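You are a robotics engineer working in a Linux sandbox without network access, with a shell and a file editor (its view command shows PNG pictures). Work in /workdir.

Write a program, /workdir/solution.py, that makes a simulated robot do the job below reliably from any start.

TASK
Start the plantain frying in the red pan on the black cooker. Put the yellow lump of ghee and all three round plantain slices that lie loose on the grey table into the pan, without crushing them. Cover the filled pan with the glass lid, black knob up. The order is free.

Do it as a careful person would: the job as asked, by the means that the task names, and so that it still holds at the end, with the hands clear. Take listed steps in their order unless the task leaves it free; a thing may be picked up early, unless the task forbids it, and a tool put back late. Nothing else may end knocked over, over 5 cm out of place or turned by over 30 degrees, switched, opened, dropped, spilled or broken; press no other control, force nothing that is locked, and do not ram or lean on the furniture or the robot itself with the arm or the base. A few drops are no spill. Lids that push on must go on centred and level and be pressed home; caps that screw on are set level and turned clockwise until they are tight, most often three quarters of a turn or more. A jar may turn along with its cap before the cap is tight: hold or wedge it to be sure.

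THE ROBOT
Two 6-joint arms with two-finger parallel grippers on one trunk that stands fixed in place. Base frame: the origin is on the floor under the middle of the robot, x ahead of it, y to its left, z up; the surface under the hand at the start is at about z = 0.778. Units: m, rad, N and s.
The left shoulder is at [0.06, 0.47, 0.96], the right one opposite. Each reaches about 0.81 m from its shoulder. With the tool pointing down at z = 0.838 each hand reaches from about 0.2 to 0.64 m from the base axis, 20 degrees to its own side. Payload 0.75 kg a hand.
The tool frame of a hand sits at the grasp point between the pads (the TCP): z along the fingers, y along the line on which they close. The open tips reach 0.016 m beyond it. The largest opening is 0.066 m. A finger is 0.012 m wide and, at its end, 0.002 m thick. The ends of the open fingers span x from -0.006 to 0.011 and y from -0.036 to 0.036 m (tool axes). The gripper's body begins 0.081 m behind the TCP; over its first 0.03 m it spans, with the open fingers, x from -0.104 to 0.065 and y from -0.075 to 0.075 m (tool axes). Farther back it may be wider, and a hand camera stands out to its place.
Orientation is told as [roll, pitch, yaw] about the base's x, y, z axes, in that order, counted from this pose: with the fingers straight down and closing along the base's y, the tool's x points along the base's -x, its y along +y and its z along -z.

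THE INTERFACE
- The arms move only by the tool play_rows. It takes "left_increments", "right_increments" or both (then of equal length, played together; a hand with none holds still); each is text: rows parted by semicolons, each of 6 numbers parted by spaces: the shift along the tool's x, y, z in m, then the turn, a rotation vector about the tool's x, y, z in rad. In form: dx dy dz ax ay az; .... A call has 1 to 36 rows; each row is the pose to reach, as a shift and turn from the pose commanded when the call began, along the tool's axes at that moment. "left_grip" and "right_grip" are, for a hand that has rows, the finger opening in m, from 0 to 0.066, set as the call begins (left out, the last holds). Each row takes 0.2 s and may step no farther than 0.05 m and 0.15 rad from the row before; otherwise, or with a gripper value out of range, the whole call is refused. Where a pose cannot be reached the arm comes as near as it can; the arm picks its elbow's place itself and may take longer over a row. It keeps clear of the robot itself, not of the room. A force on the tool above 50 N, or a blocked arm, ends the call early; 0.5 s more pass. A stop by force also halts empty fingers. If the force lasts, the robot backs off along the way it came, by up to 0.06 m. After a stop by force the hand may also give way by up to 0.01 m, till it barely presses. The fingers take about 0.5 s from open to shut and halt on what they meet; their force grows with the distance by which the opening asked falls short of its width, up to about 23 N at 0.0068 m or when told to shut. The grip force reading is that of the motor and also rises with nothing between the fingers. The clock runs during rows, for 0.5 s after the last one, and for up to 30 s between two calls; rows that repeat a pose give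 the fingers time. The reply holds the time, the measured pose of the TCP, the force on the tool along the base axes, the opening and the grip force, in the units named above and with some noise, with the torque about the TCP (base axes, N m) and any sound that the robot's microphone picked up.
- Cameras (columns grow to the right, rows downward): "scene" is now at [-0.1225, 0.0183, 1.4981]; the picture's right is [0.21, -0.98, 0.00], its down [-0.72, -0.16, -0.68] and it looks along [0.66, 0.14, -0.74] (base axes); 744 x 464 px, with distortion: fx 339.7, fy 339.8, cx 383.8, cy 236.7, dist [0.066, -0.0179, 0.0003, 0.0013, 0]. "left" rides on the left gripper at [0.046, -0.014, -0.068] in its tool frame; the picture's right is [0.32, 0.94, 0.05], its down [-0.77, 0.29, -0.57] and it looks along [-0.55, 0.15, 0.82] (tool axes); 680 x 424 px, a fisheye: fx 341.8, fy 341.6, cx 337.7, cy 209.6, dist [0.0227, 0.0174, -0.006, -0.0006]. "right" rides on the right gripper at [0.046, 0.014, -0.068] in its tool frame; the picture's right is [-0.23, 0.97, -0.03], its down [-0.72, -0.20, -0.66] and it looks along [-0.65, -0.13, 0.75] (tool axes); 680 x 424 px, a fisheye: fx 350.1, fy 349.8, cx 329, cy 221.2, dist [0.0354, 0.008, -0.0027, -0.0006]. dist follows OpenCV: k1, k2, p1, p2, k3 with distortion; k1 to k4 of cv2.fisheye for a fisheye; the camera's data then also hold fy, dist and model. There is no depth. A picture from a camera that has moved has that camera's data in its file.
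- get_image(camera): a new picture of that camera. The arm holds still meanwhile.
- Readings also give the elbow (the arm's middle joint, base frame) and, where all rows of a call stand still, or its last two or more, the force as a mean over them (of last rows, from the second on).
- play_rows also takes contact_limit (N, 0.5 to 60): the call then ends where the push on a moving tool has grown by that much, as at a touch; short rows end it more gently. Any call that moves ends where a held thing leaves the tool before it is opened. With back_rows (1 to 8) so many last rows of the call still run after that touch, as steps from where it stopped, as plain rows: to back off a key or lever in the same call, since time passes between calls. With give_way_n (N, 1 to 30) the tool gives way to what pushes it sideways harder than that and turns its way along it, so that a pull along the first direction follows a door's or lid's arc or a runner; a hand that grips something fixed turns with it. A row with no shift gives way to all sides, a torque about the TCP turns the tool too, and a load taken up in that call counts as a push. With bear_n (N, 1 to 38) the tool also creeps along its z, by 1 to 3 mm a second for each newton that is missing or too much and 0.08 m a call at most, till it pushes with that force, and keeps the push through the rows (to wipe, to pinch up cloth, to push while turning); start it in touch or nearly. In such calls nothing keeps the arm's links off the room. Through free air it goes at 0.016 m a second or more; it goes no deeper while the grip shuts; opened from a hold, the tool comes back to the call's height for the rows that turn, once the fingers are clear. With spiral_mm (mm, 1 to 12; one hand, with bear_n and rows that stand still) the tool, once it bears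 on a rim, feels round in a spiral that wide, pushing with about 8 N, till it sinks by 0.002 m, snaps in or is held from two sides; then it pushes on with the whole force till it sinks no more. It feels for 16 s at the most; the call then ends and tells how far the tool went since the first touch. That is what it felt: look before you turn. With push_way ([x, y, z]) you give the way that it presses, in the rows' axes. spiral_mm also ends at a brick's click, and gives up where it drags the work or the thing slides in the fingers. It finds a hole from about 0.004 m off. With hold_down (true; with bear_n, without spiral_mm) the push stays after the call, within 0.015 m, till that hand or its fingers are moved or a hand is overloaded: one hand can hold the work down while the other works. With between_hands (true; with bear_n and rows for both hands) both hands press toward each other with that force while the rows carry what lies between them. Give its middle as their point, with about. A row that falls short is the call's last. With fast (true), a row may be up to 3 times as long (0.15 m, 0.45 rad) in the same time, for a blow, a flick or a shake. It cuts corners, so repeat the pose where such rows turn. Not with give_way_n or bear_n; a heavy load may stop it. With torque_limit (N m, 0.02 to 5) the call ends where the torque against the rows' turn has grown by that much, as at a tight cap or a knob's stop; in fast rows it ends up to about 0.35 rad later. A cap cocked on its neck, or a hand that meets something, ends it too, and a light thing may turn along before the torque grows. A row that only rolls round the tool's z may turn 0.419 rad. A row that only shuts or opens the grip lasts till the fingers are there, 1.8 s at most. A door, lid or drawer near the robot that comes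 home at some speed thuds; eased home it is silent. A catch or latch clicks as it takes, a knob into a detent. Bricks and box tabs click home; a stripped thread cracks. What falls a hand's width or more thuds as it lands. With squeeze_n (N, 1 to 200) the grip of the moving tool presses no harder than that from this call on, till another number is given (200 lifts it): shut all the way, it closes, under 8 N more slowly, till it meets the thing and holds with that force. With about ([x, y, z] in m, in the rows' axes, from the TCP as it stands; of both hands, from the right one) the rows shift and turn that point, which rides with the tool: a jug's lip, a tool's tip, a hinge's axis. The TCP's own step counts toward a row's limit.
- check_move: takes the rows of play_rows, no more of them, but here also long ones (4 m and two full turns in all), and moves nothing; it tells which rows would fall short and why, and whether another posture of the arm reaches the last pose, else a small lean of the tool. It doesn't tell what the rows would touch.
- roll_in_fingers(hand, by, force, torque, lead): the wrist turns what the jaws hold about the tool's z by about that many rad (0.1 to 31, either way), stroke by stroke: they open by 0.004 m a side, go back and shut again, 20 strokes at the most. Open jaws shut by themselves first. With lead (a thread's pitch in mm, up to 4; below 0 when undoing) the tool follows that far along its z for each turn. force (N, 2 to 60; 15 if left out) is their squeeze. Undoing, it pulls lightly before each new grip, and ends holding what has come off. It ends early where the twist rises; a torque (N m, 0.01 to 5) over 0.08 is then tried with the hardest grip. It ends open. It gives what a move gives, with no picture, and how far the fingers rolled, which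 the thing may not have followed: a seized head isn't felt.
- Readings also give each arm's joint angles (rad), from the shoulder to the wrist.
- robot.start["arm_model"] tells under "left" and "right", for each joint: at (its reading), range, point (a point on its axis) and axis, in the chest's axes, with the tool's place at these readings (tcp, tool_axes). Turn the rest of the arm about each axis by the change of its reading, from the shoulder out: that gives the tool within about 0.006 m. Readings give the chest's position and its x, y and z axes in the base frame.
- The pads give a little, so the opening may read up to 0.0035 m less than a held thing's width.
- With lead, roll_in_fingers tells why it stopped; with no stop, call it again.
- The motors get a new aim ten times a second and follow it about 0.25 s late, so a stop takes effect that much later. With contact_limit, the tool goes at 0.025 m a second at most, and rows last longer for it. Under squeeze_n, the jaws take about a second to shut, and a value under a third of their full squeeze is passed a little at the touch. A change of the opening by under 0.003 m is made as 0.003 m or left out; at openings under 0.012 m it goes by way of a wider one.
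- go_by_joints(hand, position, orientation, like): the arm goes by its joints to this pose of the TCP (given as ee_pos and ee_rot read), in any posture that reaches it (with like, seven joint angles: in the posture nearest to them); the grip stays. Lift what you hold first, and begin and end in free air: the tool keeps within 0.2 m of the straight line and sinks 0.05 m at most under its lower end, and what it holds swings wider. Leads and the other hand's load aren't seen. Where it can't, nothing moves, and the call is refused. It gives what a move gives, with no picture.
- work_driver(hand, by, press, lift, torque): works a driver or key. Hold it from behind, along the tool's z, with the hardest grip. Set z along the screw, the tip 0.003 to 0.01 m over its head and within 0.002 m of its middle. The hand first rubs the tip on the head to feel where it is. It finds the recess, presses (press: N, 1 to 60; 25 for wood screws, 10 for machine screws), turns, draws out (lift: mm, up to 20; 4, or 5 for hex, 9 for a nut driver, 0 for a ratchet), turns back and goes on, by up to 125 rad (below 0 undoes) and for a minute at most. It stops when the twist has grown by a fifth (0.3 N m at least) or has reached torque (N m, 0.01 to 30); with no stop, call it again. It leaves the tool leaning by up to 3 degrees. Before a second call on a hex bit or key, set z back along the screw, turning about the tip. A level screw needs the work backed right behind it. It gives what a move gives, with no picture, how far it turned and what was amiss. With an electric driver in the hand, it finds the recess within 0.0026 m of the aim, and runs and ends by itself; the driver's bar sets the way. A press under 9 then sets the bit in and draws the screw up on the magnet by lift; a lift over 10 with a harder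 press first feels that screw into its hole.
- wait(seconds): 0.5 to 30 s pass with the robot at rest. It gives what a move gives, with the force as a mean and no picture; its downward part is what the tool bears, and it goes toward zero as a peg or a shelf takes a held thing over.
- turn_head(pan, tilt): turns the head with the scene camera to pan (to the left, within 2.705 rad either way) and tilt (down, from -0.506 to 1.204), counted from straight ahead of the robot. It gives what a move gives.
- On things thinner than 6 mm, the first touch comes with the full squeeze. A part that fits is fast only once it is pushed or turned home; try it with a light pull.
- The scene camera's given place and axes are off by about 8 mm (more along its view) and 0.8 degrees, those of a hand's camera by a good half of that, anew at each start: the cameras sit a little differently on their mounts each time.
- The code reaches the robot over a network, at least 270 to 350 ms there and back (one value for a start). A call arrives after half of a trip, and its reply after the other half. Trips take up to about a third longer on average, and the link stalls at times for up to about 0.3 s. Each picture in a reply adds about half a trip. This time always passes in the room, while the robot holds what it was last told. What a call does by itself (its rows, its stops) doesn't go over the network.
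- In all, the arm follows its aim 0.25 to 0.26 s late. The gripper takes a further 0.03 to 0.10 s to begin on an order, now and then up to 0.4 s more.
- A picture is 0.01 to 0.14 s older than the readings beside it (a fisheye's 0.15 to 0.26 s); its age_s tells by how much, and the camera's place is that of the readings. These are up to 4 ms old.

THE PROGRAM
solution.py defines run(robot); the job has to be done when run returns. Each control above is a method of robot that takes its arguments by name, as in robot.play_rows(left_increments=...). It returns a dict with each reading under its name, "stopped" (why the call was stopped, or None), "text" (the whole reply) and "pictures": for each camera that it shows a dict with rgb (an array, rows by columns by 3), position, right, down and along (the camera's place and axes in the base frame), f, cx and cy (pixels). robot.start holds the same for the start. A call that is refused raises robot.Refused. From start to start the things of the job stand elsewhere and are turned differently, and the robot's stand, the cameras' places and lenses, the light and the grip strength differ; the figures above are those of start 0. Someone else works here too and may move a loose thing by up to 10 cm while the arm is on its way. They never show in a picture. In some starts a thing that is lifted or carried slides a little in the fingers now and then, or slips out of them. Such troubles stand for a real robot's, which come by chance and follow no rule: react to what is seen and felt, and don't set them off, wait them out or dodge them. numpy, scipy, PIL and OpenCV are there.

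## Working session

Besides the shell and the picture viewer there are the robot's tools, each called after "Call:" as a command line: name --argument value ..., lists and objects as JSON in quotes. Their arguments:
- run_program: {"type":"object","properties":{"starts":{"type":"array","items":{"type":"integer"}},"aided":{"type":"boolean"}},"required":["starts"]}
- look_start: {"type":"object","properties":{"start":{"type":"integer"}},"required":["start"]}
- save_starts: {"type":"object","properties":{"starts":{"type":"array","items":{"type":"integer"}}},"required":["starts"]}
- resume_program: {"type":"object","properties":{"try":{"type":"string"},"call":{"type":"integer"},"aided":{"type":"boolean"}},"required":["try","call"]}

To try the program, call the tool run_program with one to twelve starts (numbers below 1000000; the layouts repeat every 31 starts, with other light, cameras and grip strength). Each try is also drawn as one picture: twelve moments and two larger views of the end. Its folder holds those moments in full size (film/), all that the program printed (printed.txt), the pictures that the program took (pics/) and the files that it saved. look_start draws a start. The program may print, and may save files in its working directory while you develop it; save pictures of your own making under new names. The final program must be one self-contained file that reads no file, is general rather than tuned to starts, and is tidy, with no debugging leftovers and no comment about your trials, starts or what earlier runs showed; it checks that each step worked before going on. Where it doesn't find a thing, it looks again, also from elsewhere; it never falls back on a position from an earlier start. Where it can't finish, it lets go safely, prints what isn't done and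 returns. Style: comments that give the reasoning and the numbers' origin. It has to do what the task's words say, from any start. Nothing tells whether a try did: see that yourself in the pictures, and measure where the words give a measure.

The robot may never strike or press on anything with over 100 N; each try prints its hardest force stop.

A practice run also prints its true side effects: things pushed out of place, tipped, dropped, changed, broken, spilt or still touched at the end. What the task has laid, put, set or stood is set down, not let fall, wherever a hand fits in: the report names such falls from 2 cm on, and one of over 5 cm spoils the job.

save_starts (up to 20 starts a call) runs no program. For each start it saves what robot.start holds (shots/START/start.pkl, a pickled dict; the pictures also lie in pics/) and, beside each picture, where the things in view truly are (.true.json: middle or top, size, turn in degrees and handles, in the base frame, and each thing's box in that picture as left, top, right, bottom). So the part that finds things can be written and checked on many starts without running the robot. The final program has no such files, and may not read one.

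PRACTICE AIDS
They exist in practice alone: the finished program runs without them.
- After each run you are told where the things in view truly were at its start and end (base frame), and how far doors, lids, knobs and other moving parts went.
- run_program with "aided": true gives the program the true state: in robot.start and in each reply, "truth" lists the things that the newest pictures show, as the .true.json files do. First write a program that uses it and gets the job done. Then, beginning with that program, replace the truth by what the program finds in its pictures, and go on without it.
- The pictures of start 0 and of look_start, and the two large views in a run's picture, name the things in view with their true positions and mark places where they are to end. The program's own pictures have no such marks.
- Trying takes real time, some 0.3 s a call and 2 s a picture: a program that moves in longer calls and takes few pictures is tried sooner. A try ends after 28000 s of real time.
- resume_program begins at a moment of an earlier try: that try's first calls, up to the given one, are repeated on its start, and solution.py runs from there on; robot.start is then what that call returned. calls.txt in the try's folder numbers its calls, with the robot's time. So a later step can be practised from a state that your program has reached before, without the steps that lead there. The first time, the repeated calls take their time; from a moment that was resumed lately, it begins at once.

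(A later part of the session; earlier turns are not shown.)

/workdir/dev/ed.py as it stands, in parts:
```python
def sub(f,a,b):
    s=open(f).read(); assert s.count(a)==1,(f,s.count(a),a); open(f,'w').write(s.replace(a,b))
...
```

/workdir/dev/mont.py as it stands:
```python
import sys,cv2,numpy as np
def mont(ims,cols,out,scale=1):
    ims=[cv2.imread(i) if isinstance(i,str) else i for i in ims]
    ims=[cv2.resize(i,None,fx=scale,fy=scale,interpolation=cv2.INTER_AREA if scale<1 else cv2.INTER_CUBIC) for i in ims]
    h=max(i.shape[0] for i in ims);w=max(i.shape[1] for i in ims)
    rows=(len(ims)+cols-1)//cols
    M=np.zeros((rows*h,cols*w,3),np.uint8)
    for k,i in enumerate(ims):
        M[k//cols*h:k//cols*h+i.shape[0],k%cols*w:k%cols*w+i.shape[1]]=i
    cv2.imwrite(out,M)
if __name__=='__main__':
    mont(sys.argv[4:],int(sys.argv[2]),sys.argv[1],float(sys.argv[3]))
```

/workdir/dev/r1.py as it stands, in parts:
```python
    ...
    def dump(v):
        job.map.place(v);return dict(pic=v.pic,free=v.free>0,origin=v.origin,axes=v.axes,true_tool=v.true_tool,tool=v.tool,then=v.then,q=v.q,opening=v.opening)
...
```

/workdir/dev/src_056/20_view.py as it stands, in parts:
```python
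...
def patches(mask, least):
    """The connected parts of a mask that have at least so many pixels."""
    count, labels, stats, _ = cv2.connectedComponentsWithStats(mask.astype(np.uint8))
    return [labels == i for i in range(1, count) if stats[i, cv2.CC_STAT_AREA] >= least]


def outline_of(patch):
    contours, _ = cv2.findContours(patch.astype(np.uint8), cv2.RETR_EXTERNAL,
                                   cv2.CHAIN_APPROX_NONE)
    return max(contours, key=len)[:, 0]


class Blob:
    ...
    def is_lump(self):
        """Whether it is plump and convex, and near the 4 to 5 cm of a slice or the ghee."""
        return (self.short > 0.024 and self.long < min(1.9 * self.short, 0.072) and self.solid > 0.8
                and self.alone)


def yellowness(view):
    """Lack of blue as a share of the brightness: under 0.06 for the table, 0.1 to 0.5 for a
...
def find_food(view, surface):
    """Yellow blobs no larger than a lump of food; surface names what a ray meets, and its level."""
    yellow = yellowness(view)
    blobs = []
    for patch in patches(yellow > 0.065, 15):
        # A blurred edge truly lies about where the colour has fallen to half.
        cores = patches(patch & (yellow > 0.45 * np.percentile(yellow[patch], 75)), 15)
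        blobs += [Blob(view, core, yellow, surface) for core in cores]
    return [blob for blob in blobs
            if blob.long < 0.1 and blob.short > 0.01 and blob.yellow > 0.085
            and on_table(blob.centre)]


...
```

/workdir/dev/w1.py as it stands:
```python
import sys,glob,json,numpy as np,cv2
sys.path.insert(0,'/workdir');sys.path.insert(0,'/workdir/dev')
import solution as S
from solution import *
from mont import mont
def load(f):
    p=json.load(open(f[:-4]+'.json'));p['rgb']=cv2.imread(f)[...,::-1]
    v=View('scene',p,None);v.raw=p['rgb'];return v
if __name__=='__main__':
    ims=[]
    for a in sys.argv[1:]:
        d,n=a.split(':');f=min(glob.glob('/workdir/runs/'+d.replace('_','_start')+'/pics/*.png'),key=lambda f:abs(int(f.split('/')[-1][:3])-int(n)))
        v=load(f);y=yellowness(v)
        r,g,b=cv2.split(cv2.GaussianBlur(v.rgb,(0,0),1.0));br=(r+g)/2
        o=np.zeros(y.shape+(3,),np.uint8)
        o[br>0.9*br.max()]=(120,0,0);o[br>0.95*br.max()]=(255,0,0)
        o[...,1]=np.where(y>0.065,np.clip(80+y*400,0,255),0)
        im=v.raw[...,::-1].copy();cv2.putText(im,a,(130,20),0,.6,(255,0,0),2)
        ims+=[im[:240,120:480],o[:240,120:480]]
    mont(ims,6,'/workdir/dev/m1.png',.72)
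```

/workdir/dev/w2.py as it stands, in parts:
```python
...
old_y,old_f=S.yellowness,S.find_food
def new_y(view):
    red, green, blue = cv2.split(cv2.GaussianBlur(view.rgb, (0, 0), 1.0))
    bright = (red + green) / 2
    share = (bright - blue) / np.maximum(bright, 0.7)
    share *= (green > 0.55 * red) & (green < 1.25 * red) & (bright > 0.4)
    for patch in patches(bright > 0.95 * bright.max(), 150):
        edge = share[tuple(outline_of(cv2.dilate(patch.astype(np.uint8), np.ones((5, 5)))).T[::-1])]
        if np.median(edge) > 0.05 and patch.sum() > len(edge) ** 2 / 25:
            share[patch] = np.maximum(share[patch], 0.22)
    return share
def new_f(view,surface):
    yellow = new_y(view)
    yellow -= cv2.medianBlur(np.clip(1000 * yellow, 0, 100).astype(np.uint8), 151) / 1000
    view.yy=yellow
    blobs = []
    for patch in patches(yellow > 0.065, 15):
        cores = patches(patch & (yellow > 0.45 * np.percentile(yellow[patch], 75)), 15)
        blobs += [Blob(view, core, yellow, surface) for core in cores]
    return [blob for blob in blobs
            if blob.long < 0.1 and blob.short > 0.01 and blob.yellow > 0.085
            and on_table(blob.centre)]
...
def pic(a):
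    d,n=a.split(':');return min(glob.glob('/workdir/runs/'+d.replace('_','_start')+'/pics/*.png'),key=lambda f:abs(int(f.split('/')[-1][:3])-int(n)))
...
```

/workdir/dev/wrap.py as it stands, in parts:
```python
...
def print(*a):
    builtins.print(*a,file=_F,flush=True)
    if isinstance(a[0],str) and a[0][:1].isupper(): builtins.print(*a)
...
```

View /workdir/dev/m1.png

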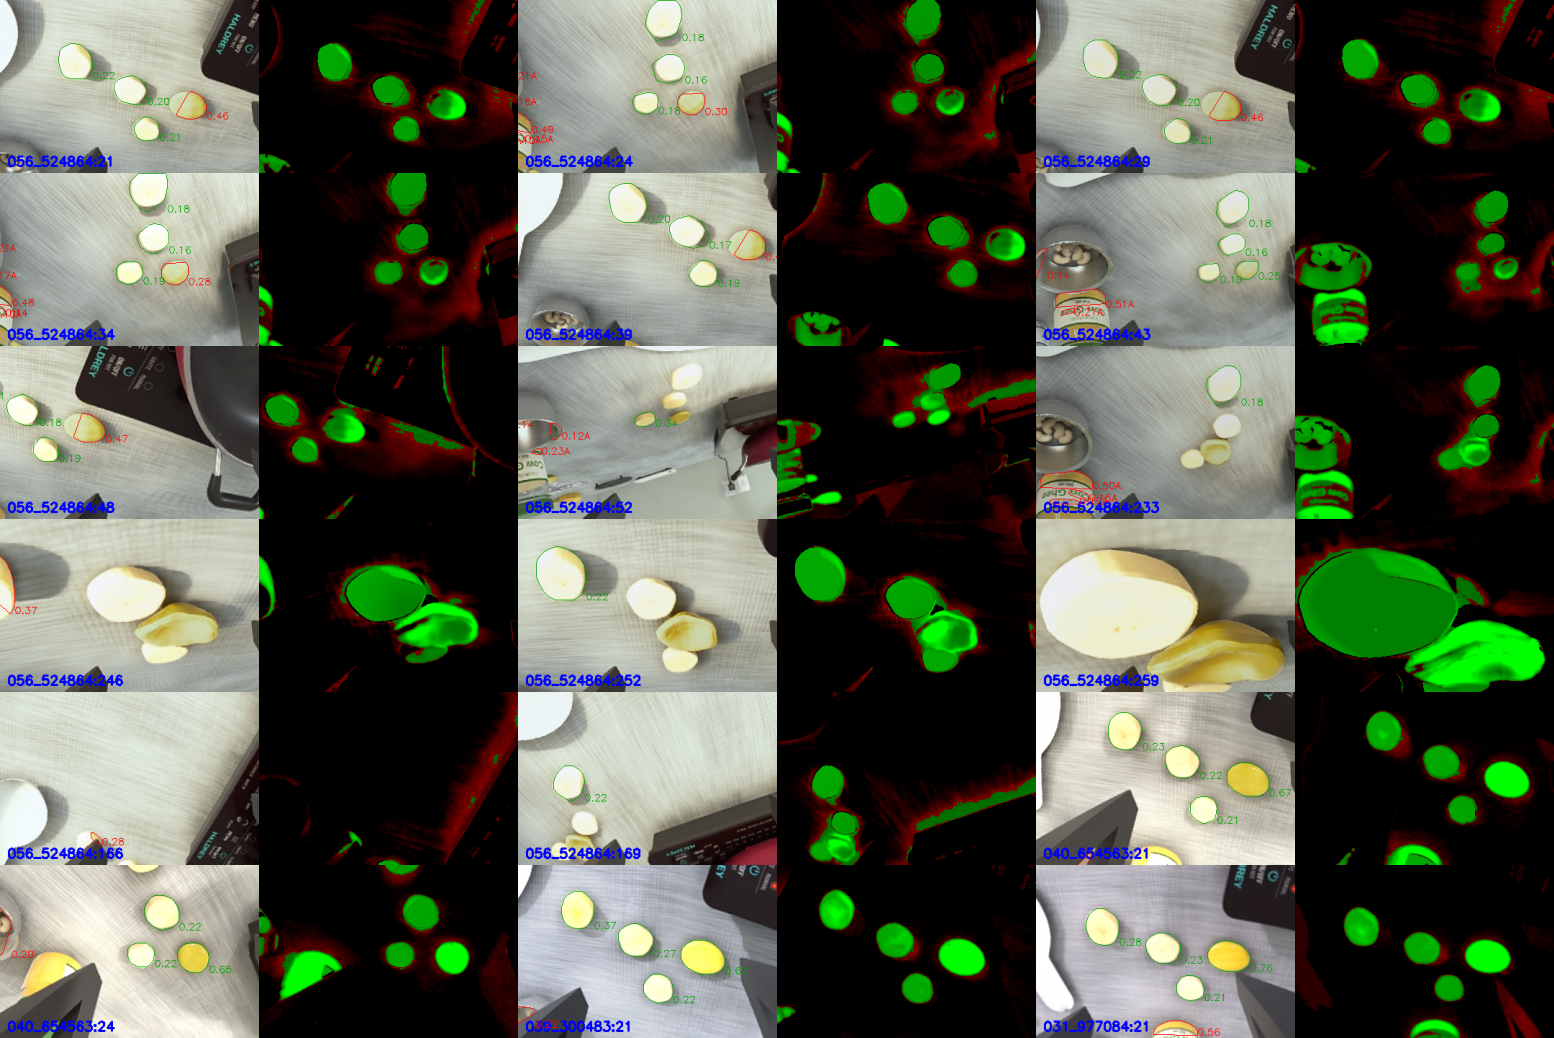

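```bash
cd /workdir/dev && sed -i 's/0.45 \* np.percentile(yellow\[patch\], 75)/0.5 * np.median(yellow[patch])/' w2.py && python w2.py 056_524864:{21,24,29,34,39,43,48,52,58,62,66,70,75,80,86,90,94,290,17,117} 040_654563:{21,24} 039_300483:21 031_977084:21
cat > w3.py <<'E'
from w2 import *
import pickle
from multiprocessing import Pool
def one(f):
    v=load(f);r=[]
    for fn in (old_f,new_f):
        r.append([(b.centre,b.short,b.long,b.yellow,b.is_lump() and b.whole and not b.cut) for b in fn(v,surf)])
    return f,r
if __name__=='__main__':
    F=[]
    for d in sorted(glob.glob('../runs/03[19]_start*')+glob.glob('../runs/04[06]_start*')+glob.glob('../runs/05[056]_start*')+glob.glob('../runs/02[79]_start*')):
        fs=sorted(glob.glob(d+'/pics/*.png'))
        sc=[i for i,f in enumerate(fs) if 'scene' in f]
        F+=fs[sc[2]:sc[2]+4]
    pickle.dump(Pool(2).map(one,F),open('w3.pkl','wb'))
E
time python w3.py
cat > w4.py <<'E'
import pickle,numpy as np
R=pickle.load(open('w3.pkl','rb'))
D={'scene':[],'right':[]}
for f,(o,n) in R:
    o=[b for b in o if b[4]];n=[b for b in n if b[4]]
    for b in o:
        m=[c for c in n if np.linalg.norm(c[0]-b[0])<.01]
        if m: D['scene' if 'scene' in f else 'right'].append([*(m[0][0]-b[0])[:2]*1e3,(m[0][1]-b[1])*1e3,(m[0][2]-b[2])*1e3,m[0][3]-b[3]])
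        else: print('LOST',f[8:],b[0].round(3),np.round(b[1:4],3))
        if m and max(abs(m[0][1]-b[1]),abs(m[0][2]-b[2]))>.003: print('DIFF',f[8:],b[0].round(3),np.round(b[1:4],3),np.round(m[0][1:4],3))
    for c in n:
        if not [b for b in o if np.linalg.norm(c[0]-b[0])<.01]: print('NEW ',f[8:],c[0].round(3),np.round(c[1:4],3))
for k,d in D.items():
    d=np.array(d);print(k,len(d),d.mean(0).round(2),d.std(0).round(2),abs(d).max(0).round(2))
E
python w4.py
```

```text
DIFF 027_start107/pics/017_scene.png [ 0.716 -0.254  0.784] [0.037 0.043 0.277] [0.039 0.049 0.272]
DIFF 027_start107/pics/017_scene.png [ 0.702 -0.327  0.784] [0.038 0.054 0.358] [0.042 0.053 0.352]
NEW  027_start107/pics/017_scene.png [ 0.768 -0.209  0.784] [0.035 0.04  0.245]
DIFF 027_start19/pics/017_scene.png [ 0.816 -0.198  0.784] [0.043 0.049 0.369] [0.043 0.056 0.365]
DIFF 027_start19/pics/017_scene.png [ 0.802 -0.273  0.784] [0.041 0.059 0.446] [0.042 0.064 0.439]
DIFF 027_start25/pics/017_scene.png [ 0.641 -0.289  0.784] [0.047 0.051 0.322] [0.048 0.055 0.318]
DIFF 027_start25/pics/017_scene.png [ 0.615 -0.36   0.784] [0.041 0.059 0.416] [0.047 0.064 0.406]
DIFF 027_start26/pics/017_scene.png [ 0.658 -0.26   0.784] [0.042 0.047 0.345] [0.044 0.053 0.342]
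DIFF 027_start26/pics/017_scene.png [ 0.641 -0.334  0.784] [0.039 0.054 0.436] [0.044 0.06  0.423]
NEW  027_start26/pics/017_scene.png [ 0.712 -0.216  0.784] [0.037 0.047 0.314]
DIFF 027_start27/pics/016_scene.png [ 0.663 -0.333  0.784] [0.043 0.051 0.287] [0.043 0.054 0.279]
DIFF 027_start27/pics/016_scene.png [ 0.638 -0.406  0.784] [0.041 0.057 0.367] [0.042 0.062 0.361]
DIFF 027_start29/pics/016_scene.png [ 0.58  -0.365  0.784] [0.039 0.055 0.388] [0.045 0.056 0.383]
NEW  027_start29/pics/016_scene.png [ 0.657 -0.257  0.784] [0.035 0.048 0.289]
DIFF 027_start30/pics/017_scene.png [ 0.662 -0.368  0.784] [0.038 0.053 0.317] [0.041 0.054 0.313]
DIFF 027_start65/pics/017_scene.png [ 0.658 -0.182  0.784] [0.041 0.047 0.348] [0.045 0.052 0.339]
DIFF 027_start65/pics/017_scene.png [ 0.63  -0.25   0.784] [0.04  0.055 0.423] [0.045 0.059 0.41 ]
NEW  027_start65/pics/017_scene.png [ 0.716 -0.147  0.784] [0.037 0.051 0.298]
DIFF 027_start90/pics/017_scene.png [ 0.689 -0.24   0.784] [0.041 0.047 0.297] [0.044 0.051 0.293]
NEW  027_start90/pics/017_scene.png [ 0.741 -0.195  0.784] [0.038 0.045 0.261]
NEW  029_start12/pics/017_scene.png [ 0.7   -0.21   0.784] [0.035 0.044 0.25 ]
DIFF 029_start26/pics/017_scene.png [ 0.659 -0.259  0.784] [0.042 0.045 0.351] [0.045 0.052 0.339]
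DIFF 029_start26/pics/017_scene.png [ 0.641 -0.333  0.784] [0.042 0.053 0.43 ] [0.042 0.058 0.426]
NEW  029_start26/pics/017_scene.png [ 0.712 -0.216  0.784] [0.039 0.047 0.311]
DIFF 029_start4/pics/017_scene.png [ 0.63  -0.249  0.784] [0.038 0.045 0.268] [0.042 0.048 0.263]
DIFF 029_start4/pics/017_scene.png [ 0.611 -0.32   0.784] [0.039 0.051 0.329] [0.039 0.057 0.324]
NEW  029_start4/pics/017_scene.png [ 0.681 -0.21   0.784] [0.034 0.044 0.222]
LOST 029_start4/pics/026_right.png [ 0.997 -0.051  0.784] [0.044 0.067 0.484]
DIFF 029_start7/pics/016_scene.png [ 0.681 -0.244  0.784] [0.037 0.046 0.197] [0.038 0.05  0.196]
DIFF 029_start7/pics/016_scene.png [ 0.599 -0.35   0.784] [0.037 0.053 0.292] [0.039 0.057 0.29 ]
LOST 029_start78/pics/017_scene.png [ 0.731 -0.093  0.784] [0.041 0.054 0.286]
DIFF 029_start78/pics/017_scene.png [ 0.666 -0.215  0.784] [0.04  0.054 0.387] [0.04  0.059 0.382]
DIFF 029_start9/pics/017_scene.png [ 0.634 -0.221  0.784] [0.041 0.046 0.345] [0.043 0.05  0.333]
DIFF 029_start9/pics/017_scene.png [ 0.614 -0.293  0.784] [0.038 0.054 0.413] [0.042 0.054 0.41 ]
NEW  029_start9/pics/017_scene.png [ 0.69  -0.178  0.784] [0.035 0.045 0.294]
NEW  031_start14430/pics/016_scene.png [ 0.676 -0.281  0.784] [0.036 0.045 0.274]
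DIFF 031_start157187/pics/017_scene.png [ 0.608 -0.287  0.784] [0.04  0.053 0.362] [0.04  0.056 0.358]
NEW  031_start157187/pics/017_scene.png [ 0.675 -0.171  0.784] [0.036 0.044 0.252]
DIFF 031_start170138/pics/017_scene.png [ 0.604 -0.212  0.784] [0.04  0.045 0.35 ] [0.043 0.048 0.344]
DIFF 031_start170138/pics/017_scene.png [ 0.585 -0.283  0.784] [0.039 0.053 0.434] [0.04  0.057 0.43 ]
NEW  031_start170138/pics/017_scene.png [ 0.657 -0.172  0.784] [0.035 0.046 0.313]
DIFF 031_start26940/pics/016_scene.png [ 0.656 -0.28   0.784] [0.042 0.052 0.293] [0.045 0.054 0.289]
DIFF 031_start26940/pics/016_scene.png [ 0.636 -0.354  0.784] [0.042 0.058 0.365] [0.044 0.061 0.362]
DIFF 031_start328301/pics/017_scene.png [ 0.655 -0.238  0.784] [0.043 0.053 0.331] [0.047 0.061 0.306]
DIFF 031_start544745/pics/017_scene.png [ 0.64  -0.349  0.784] [0.039 0.052 0.318] [0.039 0.055 0.317]
DIFF 031_start554199/pics/017_scene.png [ 0.64  -0.321  0.784] [0.038 0.052 0.429] [0.042 0.057 0.422]
DIFF 031_start554199/pics/017_scene.png [ 0.23  -0.414  0.784] [0.031 0.057 0.271] [0.038 0.059 0.264]
NEW  031_start554199/pics/017_scene.png [ 0.706 -0.202  0.784] [0.036 0.042 0.291]
DIFF 031_start585560/pics/017_scene.png [ 0.618 -0.347  0.784] [0.041 0.051 0.39 ] [0.04  0.058 0.386]
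NEW  031_start585560/pics/017_scene.png [ 0.693 -0.234  0.784] [0.036 0.047 0.267]
DIFF 031_start623844/pics/017_scene.png [ 0.612 -0.361  0.784] [0.04  0.056 0.375] [0.042 0.061 0.373]
NEW  031_start623844/pics/017_scene.png [ 0.695 -0.251  0.784] [0.036 0.049 0.26 ]
DIFF 031_start830836/pics/017_scene.png [ 0.628 -0.293  0.784] [0.044 0.048 0.29 ] [0.044 0.052 0.287]
DIFF 031_start830836/pics/017_scene.png [ 0.608 -0.365  0.784] [0.041 0.056 0.366] [0.043 0.06  0.364]
NEW  031_start830836/pics/017_scene.png [ 0.683 -0.252  0.784] [0.037 0.047 0.255]
NEW  031_start895038/pics/017_scene.png [ 0.725 -0.229  0.784] [0.036 0.047 0.292]
NEW  031_start977084/pics/017_scene.png [ 0.692 -0.214  0.784] [0.034 0.046 0.202]
LOST 031_start977084/pics/029_right.png [ 0.861 -0.211  0.784] [0.031 0.053 0.566]
DIFF 039_start115852/pics/017_scene.png [ 0.639 -0.277  0.784] [0.041 0.052 0.398] [0.044 0.052 0.39 ]
NEW  039_start115852/pics/017_scene.png [ 0.695 -0.237  0.784] [0.037 0.048 0.343]
DIFF 039_start211881/pics/016_scene.png [ 0.607 -0.407  0.784] [0.039 0.054 0.463] [0.042 0.057 0.46 ]
NEW  039_start211881/pics/016_scene.png [ 0.69  -0.302  0.784] [0.037 0.047 0.333]
DIFF 039_start407020/pics/017_scene.png [ 0.727 -0.2    0.784] [0.037 0.046 0.24 ] [0.039 0.05  0.236]
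DIFF 039_start407020/pics/017_scene.png [ 0.666 -0.233  0.784] [0.042 0.044 0.254] [0.041 0.049 0.253]
DIFF 039_start42290/pics/017_scene.png [ 0.69  -0.26   0.784] [0.041 0.046 0.262] [0.044 0.051 0.258]
DIFF 039_start42290/pics/017_scene.png [ 0.664 -0.33   0.784] [0.038 0.057 0.322] [0.043 0.06  0.316]
NEW  039_start42290/pics/017_scene.png [ 0.749 -0.221  0.784] [0.036 0.047 0.231]
DIFF 039_start482382/pics/017_scene.png [ 0.686 -0.441  0.784] [0.038 0.054 0.333] [0.039 0.06  0.329]
NEW  039_start482382/pics/017_scene.png [ 0.776 -0.333  0.784] [0.032 0.045 0.228]
DIFF 039_start488393/pics/017_scene.png [ 0.832 -0.17   0.784] [0.039 0.048 0.342] [0.043 0.048 0.335]
DIFF 039_start488393/pics/017_scene.png [ 0.817 -0.244  0.784] [0.036 0.057 0.416] [0.041 0.059 0.411]
DIFF 039_start536866/pics/017_scene.png [ 0.745 -0.194  0.784] [0.039 0.048 0.234] [0.039 0.051 0.233]
NEW  039_start609676/pics/018_scene.png [ 0.746 -0.233  0.784] [0.036 0.047 0.283]
DIFF 039_start991611/pics/017_scene.png [ 0.708 -0.337  0.784] [0.041 0.055 0.38 ] [0.042 0.059 0.377]
NEW  039_start991611/pics/017_scene.png [ 0.773 -0.217  0.784] [0.038 0.048 0.281]
DIFF 039_start99777/pics/017_scene.png [ 0.86  -0.141  0.784] [0.037 0.045 0.318] [0.039 0.05  0.313]
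DIFF 040_start142857/pics/017_scene.png [ 0.621 -0.305  0.784] [0.039 0.056 0.318] [0.042 0.057 0.317]
NEW  040_start142857/pics/017_scene.png [ 0.699 -0.192  0.784] [0.034 0.047 0.235]
DIFF 040_start275738/pics/016_scene.png [ 0.596 -0.376  0.784] [0.04  0.055 0.385] [0.045 0.057 0.377]
DIFF 040_start328930/pics/016_scene.png [ 0.606 -0.431  0.784] [0.037 0.058 0.293] [0.039 0.061 0.282]
DIFF 040_start328930/pics/019_right.png [ 0.7   -0.345  0.784] [0.04  0.045 0.125] [0.037 0.042 0.212]
DIFF 040_start328930/pics/023_right.png [ 0.693 -0.342  0.784] [0.039 0.046 0.118] [0.035 0.043 0.22 ]
LOST 040_start328930/pics/023_right.png [ 0.996 -0.218  0.784] [0.047 0.071 0.319]
DIFF 040_start330773/pics/017_scene.png [ 0.638 -0.264  0.784] [0.041 0.056 0.487] [0.042 0.06  0.481]
NEW  040_start330773/pics/017_scene.png [ 0.725 -0.159  0.784] [0.037 0.047 0.37 ]
DIFF 040_start382658/pics/017_scene.png [ 0.615 -0.312  0.784] [0.044 0.045 0.344] [0.045 0.052 0.337]
DIFF 040_start382658/pics/017_scene.png [ 0.585 -0.38   0.784] [0.039 0.056 0.426] [0.043 0.059 0.422]
NEW  040_start382658/pics/017_scene.png [ 0.675 -0.278  0.784] [0.039 0.049 0.308]
DIFF 040_start654563/pics/018_scene.png [ 0.579 -0.357  0.784] [0.038 0.055 0.217] [0.041 0.056 0.215]
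NEW  040_start654563/pics/022_right.png [ 0.664 -0.277  0.784] [0.032 0.036 0.212]
NEW  040_start654563/pics/025_right.png [ 0.653 -0.285  0.784] [0.031 0.036 0.22 ]
DIFF 040_start692697/pics/017_scene.png [ 0.616 -0.196  0.784] [0.04  0.045 0.258] [0.043 0.048 0.256]
DIFF 040_start692697/pics/017_scene.png [ 0.598 -0.27   0.784] [0.043 0.052 0.319] [0.042 0.056 0.317]
NEW  040_start692697/pics/017_scene.png [ 0.668 -0.155  0.784] [0.036 0.044 0.227]
DIFF 040_start698396/pics/017_scene.png [ 0.681 -0.26   0.784] [0.04  0.049 0.317] [0.044 0.05  0.313]
DIFF 040_start698396/pics/017_scene.png [ 0.667 -0.335  0.784] [0.038 0.055 0.391] [0.041 0.058 0.389]
NEW  040_start698396/pics/017_scene.png [ 0.734 -0.215  0.784] [0.038 0.048 0.291]
LOST 040_start698396/pics/030_right.png [ 0.982 -0.446  0.784] [0.038 0.07  0.122]
DIFF 040_start727481/pics/017_scene.png [ 0.637 -0.316  0.784] [0.041 0.052 0.309] [0.041 0.055 0.308]
NEW  040_start727481/pics/017_scene.png [ 0.708 -0.202  0.784] [0.035 0.043 0.205]
DIFF 040_start727481/pics/024_right.png [ 0.705 -0.206  0.784] [0.038 0.05  0.132] [0.035 0.047 0.22 ]
DIFF 040_start75849/pics/017_scene.png [ 0.672 -0.248  0.784] [0.037 0.045 0.348] [0.04  0.046 0.343]
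DIFF 040_start75849/pics/017_scene.png [ 0.656 -0.32   0.784] [0.039 0.05  0.426] [0.039 0.057 0.422]
NEW  040_start75849/pics/017_scene.png [ 0.724 -0.204  0.784] [0.034 0.043 0.294]
NEW  040_start920377/pics/017_scene.png [ 0.731 -0.236  0.784] [0.039 0.047 0.292]
LOST 040_start972765/pics/017_scene.png [ 0.709 -0.117  0.784] [0.036 0.048 0.339]
DIFF 040_start972765/pics/017_scene.png [ 0.657 -0.161  0.784] [0.042 0.046 0.373] [0.043 0.053 0.362]
DIFF 040_start972765/pics/017_scene.png [ 0.644 -0.232  0.784] [0.039 0.052 0.427] [0.042 0.061 0.405]
DIFF 046_start119099/pics/017_scene.png [ 0.7   -0.247  0.784] [0.042 0.05  0.342] [0.045 0.051 0.339]
DIFF 046_start119099/pics/017_scene.png [ 0.687 -0.323  0.784] [0.04  0.056 0.431] [0.044 0.059 0.42 ]
NEW  046_start119099/pics/017_scene.png [ 0.753 -0.199  0.784] [0.038 0.049 0.302]
DIFF 046_start121020/pics/016_scene.png [ 0.606 -0.405  0.784] [0.041 0.053 0.349] [0.042 0.058 0.342]
DIFF 046_start165673/pics/017_scene.png [ 0.615 -0.206  0.784] [0.042 0.044 0.302] [0.042 0.048 0.297]
DIFF 046_start165673/pics/017_scene.png [ 0.597 -0.277  0.784] [0.038 0.053 0.376] [0.041 0.055 0.37 ]
NEW  046_start165673/pics/017_scene.png [ 0.668 -0.166  0.784] [0.035 0.043 0.263]
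DIFF 046_start289247/pics/017_scene.png [ 0.654 -0.228  0.784] [0.041 0.049 0.371] [0.044 0.049 0.369]
DIFF 046_start289247/pics/017_scene.png [ 0.638 -0.303  0.784] [0.041 0.055 0.454] [0.043 0.059 0.45 ]
NEW  046_start289247/pics/017_scene.png [ 0.708 -0.183  0.784] [0.037 0.047 0.327]
DIFF 046_start528725/pics/016_scene.png [ 0.63  -0.35   0.784] [0.036 0.052 0.271] [0.04  0.053 0.263]
DIFF 046_start528725/pics/016_scene.png [ 0.604 -0.42   0.784] [0.035 0.058 0.303] [0.038 0.058 0.299]
DIFF 046_start578367/pics/017_scene.png [ 0.618 -0.293  0.784] [0.043 0.045 0.321] [0.044 0.05  0.321]
DIFF 046_start586365/pics/017_scene.png [ 0.655 -0.246  0.784] [0.04  0.047 0.279] [0.039 0.05  0.277]
DIFF 046_start586365/pics/017_scene.png [ 0.577 -0.355  0.784] [0.039 0.053 0.408] [0.042 0.057 0.406]
DIFF 046_start784572/pics/017_scene.png [ 0.689 -0.258  0.784] [0.037 0.045 0.292] [0.041 0.051 0.283]
DIFF 046_start784572/pics/017_scene.png [ 0.631 -0.297  0.784] [0.04  0.047 0.319] [0.045 0.05  0.314]
DIFF 046_start784572/pics/017_scene.png [ 0.609 -0.369  0.784] [0.039 0.054 0.385] [0.043 0.056 0.381]
DIFF 046_start807921/pics/017_scene.png [ 0.697 -0.312  0.784] [0.04  0.053 0.328] [0.044 0.057 0.318]
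DIFF 046_start807921/pics/017_scene.png [ 0.682 -0.389  0.784] [0.043 0.056 0.42 ] [0.045 0.062 0.414]
DIFF 046_start825033/pics/017_scene.png [ 0.664 -0.361  0.784] [0.041 0.057 0.429] [0.044 0.062 0.424]
NEW  046_start825033/pics/017_scene.png [ 0.734 -0.241  0.784] [0.039 0.048 0.306]
DIFF 046_start863758/pics/017_scene.png [ 0.634 -0.279  0.784] [0.041 0.044 0.383] [0.04  0.048 0.38 ]
NEW  046_start863758/pics/017_scene.png [ 0.689 -0.239  0.784] [0.034 0.046 0.331]
DIFF 046_start996197/pics/016_scene.png [ 0.637 -0.245  0.784] [0.04  0.047 0.298] [0.044 0.047 0.295]
NEW  046_start996197/pics/016_scene.png [ 0.69  -0.202  0.784] [0.036 0.045 0.249]
DIFF 050_start201576/pics/017_scene.png [ 0.704 -0.296  0.784] [0.04  0.053 0.385] [0.04  0.056 0.382]
NEW  050_start201576/pics/017_scene.png [ 0.77  -0.179  0.784] [0.036 0.043 0.288]
DIFF 050_start391806/pics/017_scene.png [ 0.706 -0.247  0.784] [0.043 0.053 0.355] [0.046 0.055 0.352]
DIFF 050_start391806/pics/017_scene.png [ 0.691 -0.321  0.784] [0.042 0.063 0.444] [0.045 0.064 0.437]
DIFF 050_start447005/pics/017_scene.png [ 0.664 -0.125  0.784] [0.044 0.052 0.297] [0.049 0.056 0.284]
DIFF 050_start564398/pics/017_scene.png [ 0.631 -0.324  0.784] [0.038 0.053 0.325] [0.04  0.058 0.319]
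DIFF 050_start866414/pics/017_scene.png [ 0.678 -0.243  0.784] [0.042 0.048 0.277] [0.044 0.052 0.27 ]
NEW  050_start866414/pics/017_scene.png [ 0.735 -0.2    0.784] [0.036 0.05  0.236]
LOST 050_start866414/pics/028_right.png [ 0.852 -0.18   0.784] [0.057 0.07  0.753]
DIFF 050_start911000/pics/017_scene.png [ 0.669 -0.196  0.784] [0.04  0.047 0.32 ] [0.043 0.051 0.316]
DIFF 055_start201576/pics/017_scene.png [ 0.703 -0.296  0.784] [0.039 0.053 0.386] [0.04  0.056 0.384]
NEW  055_start201576/pics/017_scene.png [ 0.772 -0.179  0.784] [0.034 0.044 0.29 ]
DIFF 055_start911000/pics/017_scene.png [ 0.669 -0.196  0.784] [0.039 0.048 0.319] [0.043 0.051 0.315]
DIFF 056_start211069/pics/017_scene.png [ 0.718 -0.225  0.784] [0.041 0.05  0.317] [0.045 0.051 0.312]
NEW  056_start211069/pics/017_scene.png [ 0.778 -0.192  0.784] [0.038 0.05  0.296]
DIFF 056_start260288/pics/017_scene.png [ 0.624 -0.242  0.784] [0.038 0.044 0.356] [0.041 0.047 0.346]
DIFF 056_start260288/pics/017_scene.png [ 0.608 -0.314  0.784] [0.038 0.055 0.414] [0.041 0.056 0.409]
NEW  056_start260288/pics/017_scene.png [ 0.674 -0.199  0.784] [0.037 0.042 0.29 ]
DIFF 056_start369250/pics/017_scene.png [ 0.631 -0.296  0.784] [0.039 0.051 0.325] [0.041 0.059 0.319]
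NEW  056_start369250/pics/017_scene.png [ 0.71  -0.183  0.784] [0.036 0.049 0.228]
NEW  056_start469594/pics/017_scene.png [ 0.757 -0.229  0.784] [0.036 0.044 0.253]
DIFF 056_start524864/pics/021_right.png [ 0.68  -0.091  0.784] [0.044 0.049 0.449] [0.046 0.052 0.393]
NEW  056_start524864/pics/021_right.png [ 0.641 -0.244  0.784] [0.04  0.047 0.22 ]
NEW  056_start524864/pics/021_right.png [ 0.67  -0.174  0.784] [0.038 0.046 0.196]
NEW  056_start524864/pics/021_right.png [ 0.731 -0.139  0.784] [0.036 0.047 0.208]
NEW  056_start524864/pics/024_right.png [ 0.669 -0.19   0.784] [0.039 0.048 0.158]
NEW  056_start524864/pics/024_right.png [ 0.729 -0.155  0.784] [0.037 0.047 0.184]
NEW  056_start524864/pics/024_right.png [ 0.676 -0.112  0.784] [0.043 0.063 0.237]
DIFF 056_start524864/pics/029_right.png [ 0.68  -0.092  0.784] [0.044 0.051 0.455] [0.046 0.058 0.372]
DIFF 056_start524864/pics/029_right.png [ 0.729 -0.141  0.784] [0.041 0.053 0.14 ] [0.036 0.046 0.213]
NEW  056_start524864/pics/029_right.png [ 0.641 -0.244  0.784] [0.04  0.047 0.22 ]
NEW  056_start524864/pics/029_right.png [ 0.67  -0.174  0.784] [0.038 0.045 0.2  ]
DIFF 056_start625714/pics/017_scene.png [ 0.584 -0.203  0.784] [0.04  0.042 0.292] [0.04  0.047 0.29 ]
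NEW  056_start625714/pics/017_scene.png [ 0.637 -0.162  0.784] [0.033 0.042 0.257]
DIFF 056_start720233/pics/017_scene.png [ 0.609 -0.212  0.784] [0.042 0.047 0.193] [0.046 0.049 0.188]
NEW  056_start720233/pics/017_scene.png [ 0.663 -0.169  0.784] [0.035 0.045 0.153]
DIFF 056_start733043/pics/017_scene.png [ 0.636 -0.209  0.784] [0.039 0.043 0.306] [0.043 0.049 0.302]
DIFF 056_start733043/pics/017_scene.png [ 0.62  -0.281  0.784] [0.038 0.054 0.389] [0.041 0.056 0.385]
NEW  056_start733043/pics/017_scene.png [ 0.689 -0.165  0.784] [0.036 0.045 0.267]
DIFF 056_start891351/pics/017_scene.png [ 0.679 -0.201  0.784] [0.041 0.049 0.307] [0.043 0.052 0.304]
DIFF 056_start990296/pics/016_scene.png [ 0.622 -0.369  0.784] [0.039 0.056 0.451] [0.043 0.06  0.442]
scene 179 [ 0.02 -0.12  2.07  2.71 -0.  ] [0.73 0.57 1.49 1.91 0.  ] [2.29 1.36 6.96 8.45 0.03]
right 758 [-0.01 -0.01 -0.11 -0.15 -0.  ] [0.09 0.15 0.36 0.52 0.01] [1.22 3.03 4.58 7.67 0.1 ]
real	0m19.483s
user	0m35.149s
sys	0m1.958s
```

View /workdir/dev/m1.png

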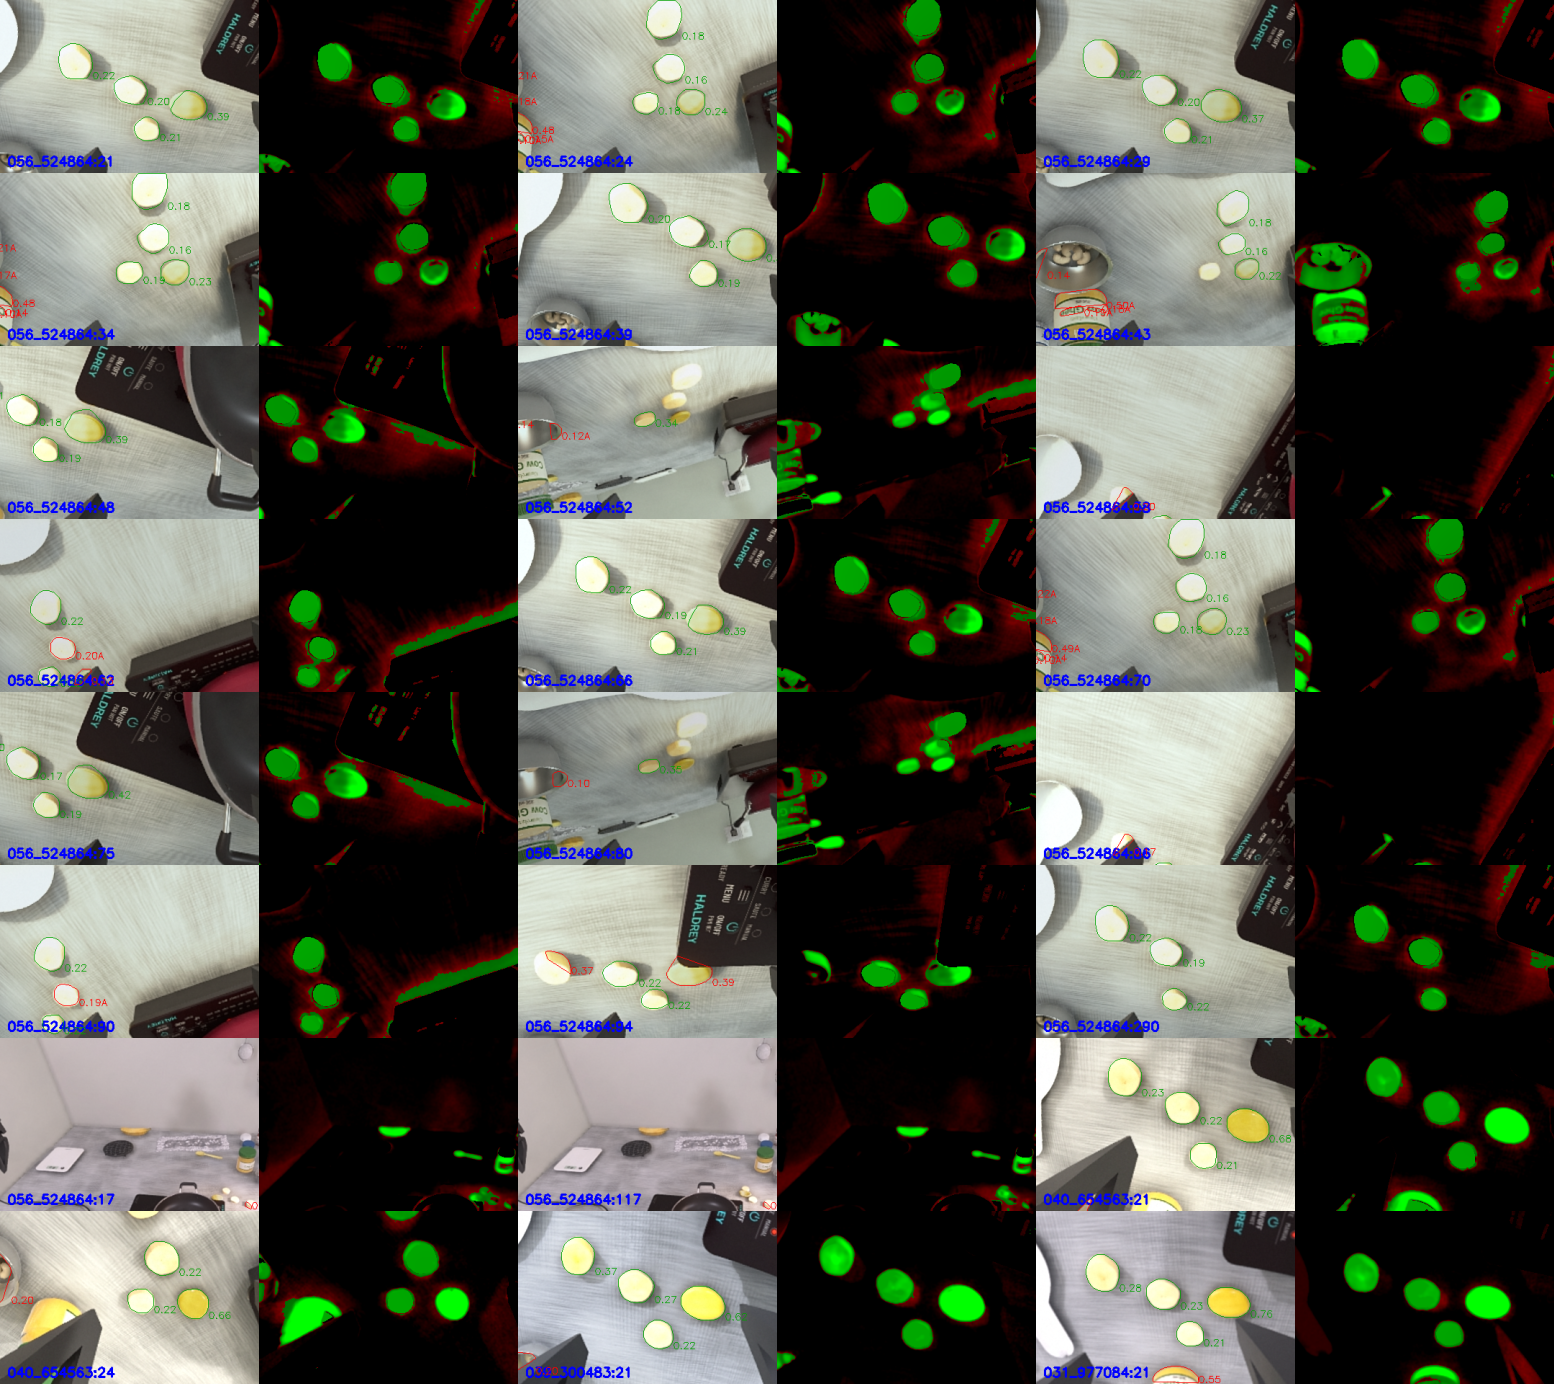

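```bash
cd /workdir/dev && cat > w5.py <<'E'
from w2 import *
for a in sys.argv[1:]:
    v=load(pic(a));share=old_y(v)
    red, green, blue = cv2.split(cv2.GaussianBlur(v.rgb, (0, 0), 1.0));bright=(red+green)/2
    o=[]
    for patch in patches(bright > 0.95 * bright.max(), 150):
        edge = share[tuple(outline_of(cv2.dilate(patch.astype(np.uint8), np.ones((5, 5)))).T[::-1])]
        o.append('%s n%d r%.0f y%.2f'%(np.argwhere(patch).mean(0)[::-1].astype(int),patch.sum(),len(edge)**2/patch.sum(),(edge>.05).mean()))
    print(a,' | '.join(o[:7]))
E
python w5.py 056_524864:{21,58,94,113,246,259,267,299,305} 040_654563:{22,25,30,40}; ls ../runs/056_start524864/pics | grep png | sed -n 60,80p | tr '\n' ' '
```

```text
056_524864:21 [104  60] n6793 r19 y0.00 | [220  86] n1584 r13 y0.51 | [298 124] n1154 r13 y0.76 | [321 179] n672 r15 y0.97
056_524864:58 [148 179] n3993 r17 y0.00 | [232 207] n429 r17 y0.41 | [294 249] n644 r15 y0.58 | [309 290] n401 r16 y0.70
056_524864:94 [ 49 155] n4561 r20 y0.00 | [164 144] n1428 r15 y0.38 | [259 153] n1072 r15 y0.58 | [306 188] n583 r17 y0.58
056_524864:113 [ 3 58] n405 r38 y0.00 | [ 54 105] n667 r17 y0.73 | [103 145] n507 r15 y1.00 | [114 195] n262 r18 y1.00
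056_524864:246 [75 97] n7937 r14 y0.45 | [291 106] n5494 r13 y0.82 | [344 186] n1098 r21 y0.48
056_524864:259 [226 124] n21699 r13 y0.82 | [314 239] n556 r22 y0.78
056_524864:267 [197  14] n3768 r24 y0.58 | [300 127] n3192 r14 y0.93
056_524864:299 [71 53] n1574 r14 y0.59 | [152  97] n1239 r13 y0.95 | [175 167] n614 r16 y0.94
056_524864:305 [151 178] n4113 r16 y0.00 | [237 204] n380 r18 y0.41 | [300 249] n674 r14 y0.67 | [305 298] n359 r17 y0.67
040_654563:22 [108  61] n8887 r22 y0.00 | [240  53] n1630 r13 y0.74 | [321  96] n1354 r13 y0.98 | [284 171] n1591 r29 y0.00 | [352 163] n996 r14 y0.91 | [352 216] n169 r53 y0.00 | [494 233] n865 r38 y0.00
040_654563:25 [318   3] n250 r31 y1.00 | [252  94] n3720 r35 y0.00 | [345  65] n1385 r13 y0.99 | [316 125] n916 r14 y0.84 | [196 144] n1361 r24 y0.91 | [271 163] n672 r36 y0.00 | [  6 164] n563 r21 y0.59
040_654563:30 [ 5 10] n258 r34 y0.00 | [476   4] n360 r41 y0.00 | [245  92] n12545 r25 y0.00 | [370  71] n202 r40 y0.00 | [360  89] n351 r30 y0.00 | [399 107] n1840 r13 y0.72 | [469 141] n604 r19 y0.97
040_654563:40 [138  46] n5115 r29 y0.00 | [365  43] n680 r22 y1.00 | [402 105] n936 r13 y1.00 | [341 190] n1020 r29 y0.99 | [418 289] n514 r75 y0.76 | [289 298] n352 r55 y0.00 | [433 412] n2835 r43 y0.00
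259_right.png 267_right.png 273_right.png 284_right.png 287_scene.png 290_right.png 293_right.png 297_right.png 302_right.png 307_right.png 310_right.png 313_right.png 318_right.png 322_right.png 326_right.png 330_right.png 334_right.png 337_right.png 346_right.png 350_right.png 355_scene.png 
```

```bash
cd /workdir/dev && grep -c bleach ../src/20_view.py; python - <<'E'
from ed import *
sub(V,"""    share = (bright - blue) / np.maximum(bright, 0.7)
    return share * ((green > 0.55 * red) & (green < 1.25 * red) & (bright > 0.4))
""","""    share = (bright - blue) / np.maximum(bright, 0.7)
    share *= (green > 0.55 * red) & (green < 1.25 * red) & (bright > 0.4)
    # Glare bleaches a slice's top to the picture's brightest white, and only its edge stays yellow.
    # Such a patch counts as a pale slice if it holds half as much as a circle of that edge would.
    for patch in patches(bright > 0.95 * bright.max(), 150):
        columns, rows = outline_of(cv2.dilate(patch.astype(np.uint8), np.ones((5, 5)))).T
        if (share[rows, columns] > 0.05).mean() > 0.2 and patch.sum() > len(rows) ** 2 / 8 / np.pi:
            share[patch] = np.maximum(share[patch], 0.22)
    return share
""")
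sub(V,"""    yellow = yellowness(view)
    blobs = []
""","""    yellow = yellowness(view)
    # A warm lamp tints the table by up to 0.1. In this window, even a near lump is a minority.
    yellow -= cv2.medianBlur(np.clip(1000 * yellow, 0, 100).astype(np.uint8), 151) / 1000
    blobs = []
""")
sub(V,"0.45 * np.percentile(yellow[patch], 75)","0.5 * np.median(yellow[patch])")
E
cd /workdir; dev/build.sh; awk 'length>100' solution.py
cat > dev/w6.py <<'E'
# old against new finder on ALL right-hand pictures of the unaided runs
from w1 import *
import final_056 as O
from multiprocessing import Pool
surf=lambda v,r:('table',0.778)
def one(f):
    v=load(f)
    r=[[(b.centre,b.short,b.long,b.yellow,b.is_lump() and b.whole and not b.cut) for b in m.find_food(v,surf) if np.linalg.norm(b.centre-v.origin)<.27] for m in (O,S)]
    a,b=O.yellowness(v)>.085,S.yellowness(v)>.085
    return f,r,int((b&~a).sum())
if __name__=='__main__':
    F=sorted(glob.glob('../runs/04[06]_start*/pics/*right.png')+glob.glob('../runs/056_start*/pics/*right.png')+glob.glob('../runs/039_start*/pics/*right.png'))
    F=[f for f in F if '524864' not in f]
    D=[];L=[];N=[];X=[];B=[]
    for f,(o,n),k in Pool(2).map(one,F):
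        t=f[8:].replace('start','').replace('/pics/',':')[:-10]
        if k>300: B.append('%s(%d)'%(t,k))
        for b in o:
            if not b[4]: continue
            m=[c for c in n if np.linalg.norm(c[0]-b[0])<.01]
            if not m: L.append(t);continue
            D.append([*(m[0][0]-b[0])[:2]*1e3,(m[0][1]-b[1])*1e3,(m[0][2]-b[2])*1e3,m[0][3]-b[3]])
            if abs(D[-1][2])>2.5: X.append('%s(%.0f>%.0f)'%(t,b[1]*1e3,m[0][1]*1e3))
        N+=[t for c in n if c[4] and not [b for b in o if np.linalg.norm(c[0]-b[0])<.01]]
    D=np.array(D);print(len(F),len(D),D.mean(0).round(2),D.std(0).round(2),abs(D).max(0).round(2))
    print('lost',L[:30]);print('new',N[:30]);print('diff',X[:30]);print('bleach',len(B),B[:30])
E
cd dev; time python w6.py
```

```text
0
1753 solution.py
1736 493 [-0.06 -0.01  0.01 -0.07 -0.02] [0.19 0.18 0.33 0.94 0.02] [ 1.95  1.36  3.2  14.88  0.09]
lost ['040_654563:131', '040_654563:131']
new []
diff ['046_863758:054(52>56)']
bleach 169 ['039_115852:007(481)', '039_211881:185(442)', '039_211881:207(446)', '039_211881:211(474)', '039_300483:020(308)', '039_300483:112(523)', '039_482382:000(967)', '039_482382:046(518)', '039_488393:000(7167)', '039_488393:007(10054)', '039_488393:109(1053)', '039_495573:007(826)', '039_495573:024(618)', '039_495573:038(752)', '039_495573:086(899)', '039_495573:092(1404)', '039_495573:109(329)', '039_495573:182(351)', '039_991611:007(4682)', '039_991611:020(665)', '039_991611:026(899)', '039_991611:040(1453)', '039_991611:065(1122)', '039_991611:073(1585)', '039_991611:078(40553)', '039_991611:132(529)', '039_991611:141(5228)', '039_991611:156(896)', '039_991611:162(2799)', '039_991611:177(413)']
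real	1m39.071s
user	2m42.097s
sys	0m22.969s
```

```bash
cd /workdir/dev && cat > w7.py <<'E'
from w1 import *
import final_056 as O
from multiprocessing import Pool
def added(f):
    v=load(f);m=(S.yellowness(v)>.085)&~(O.yellowness(v)>.085)
    return v,m
def one(f): return ndimage.distance_transform_edt(added(f)[1]).max()
if __name__=='__main__':
    F=sorted(glob.glob('../runs/04[06]_start*/pics/*right.png')+glob.glob('../runs/056_start*/pics/*right.png')+glob.glob('../runs/039_start*/pics/*right.png'))
    F=[f for f in F if '524864' not in f and int(f.split('/')[-1][:3])>10]+['../runs/040_start654563/pics/131_right.png']
    K=np.array(Pool(2).map(one,F));K[-1]=999;ims=[];print((K>5).sum(),len(K))
    idx=[i for i in K.argsort()[::-1] if K[i]>5]
    for i in idx[::max(1,len(idx)//30)][:30]:
        v,m=added(F[i]);im=v.raw[...,::-1].copy();im[m]=(255,0,255)
        cv2.putText(im,F[i][8:].replace('start','').replace('/pics/',':')[:-10],(3,410),0,1.1,(0,255,0),3);ims.append(im)
    mont(ims,6,'m1.png',.37)
E
python w7.py
```

```text
207 1643
```

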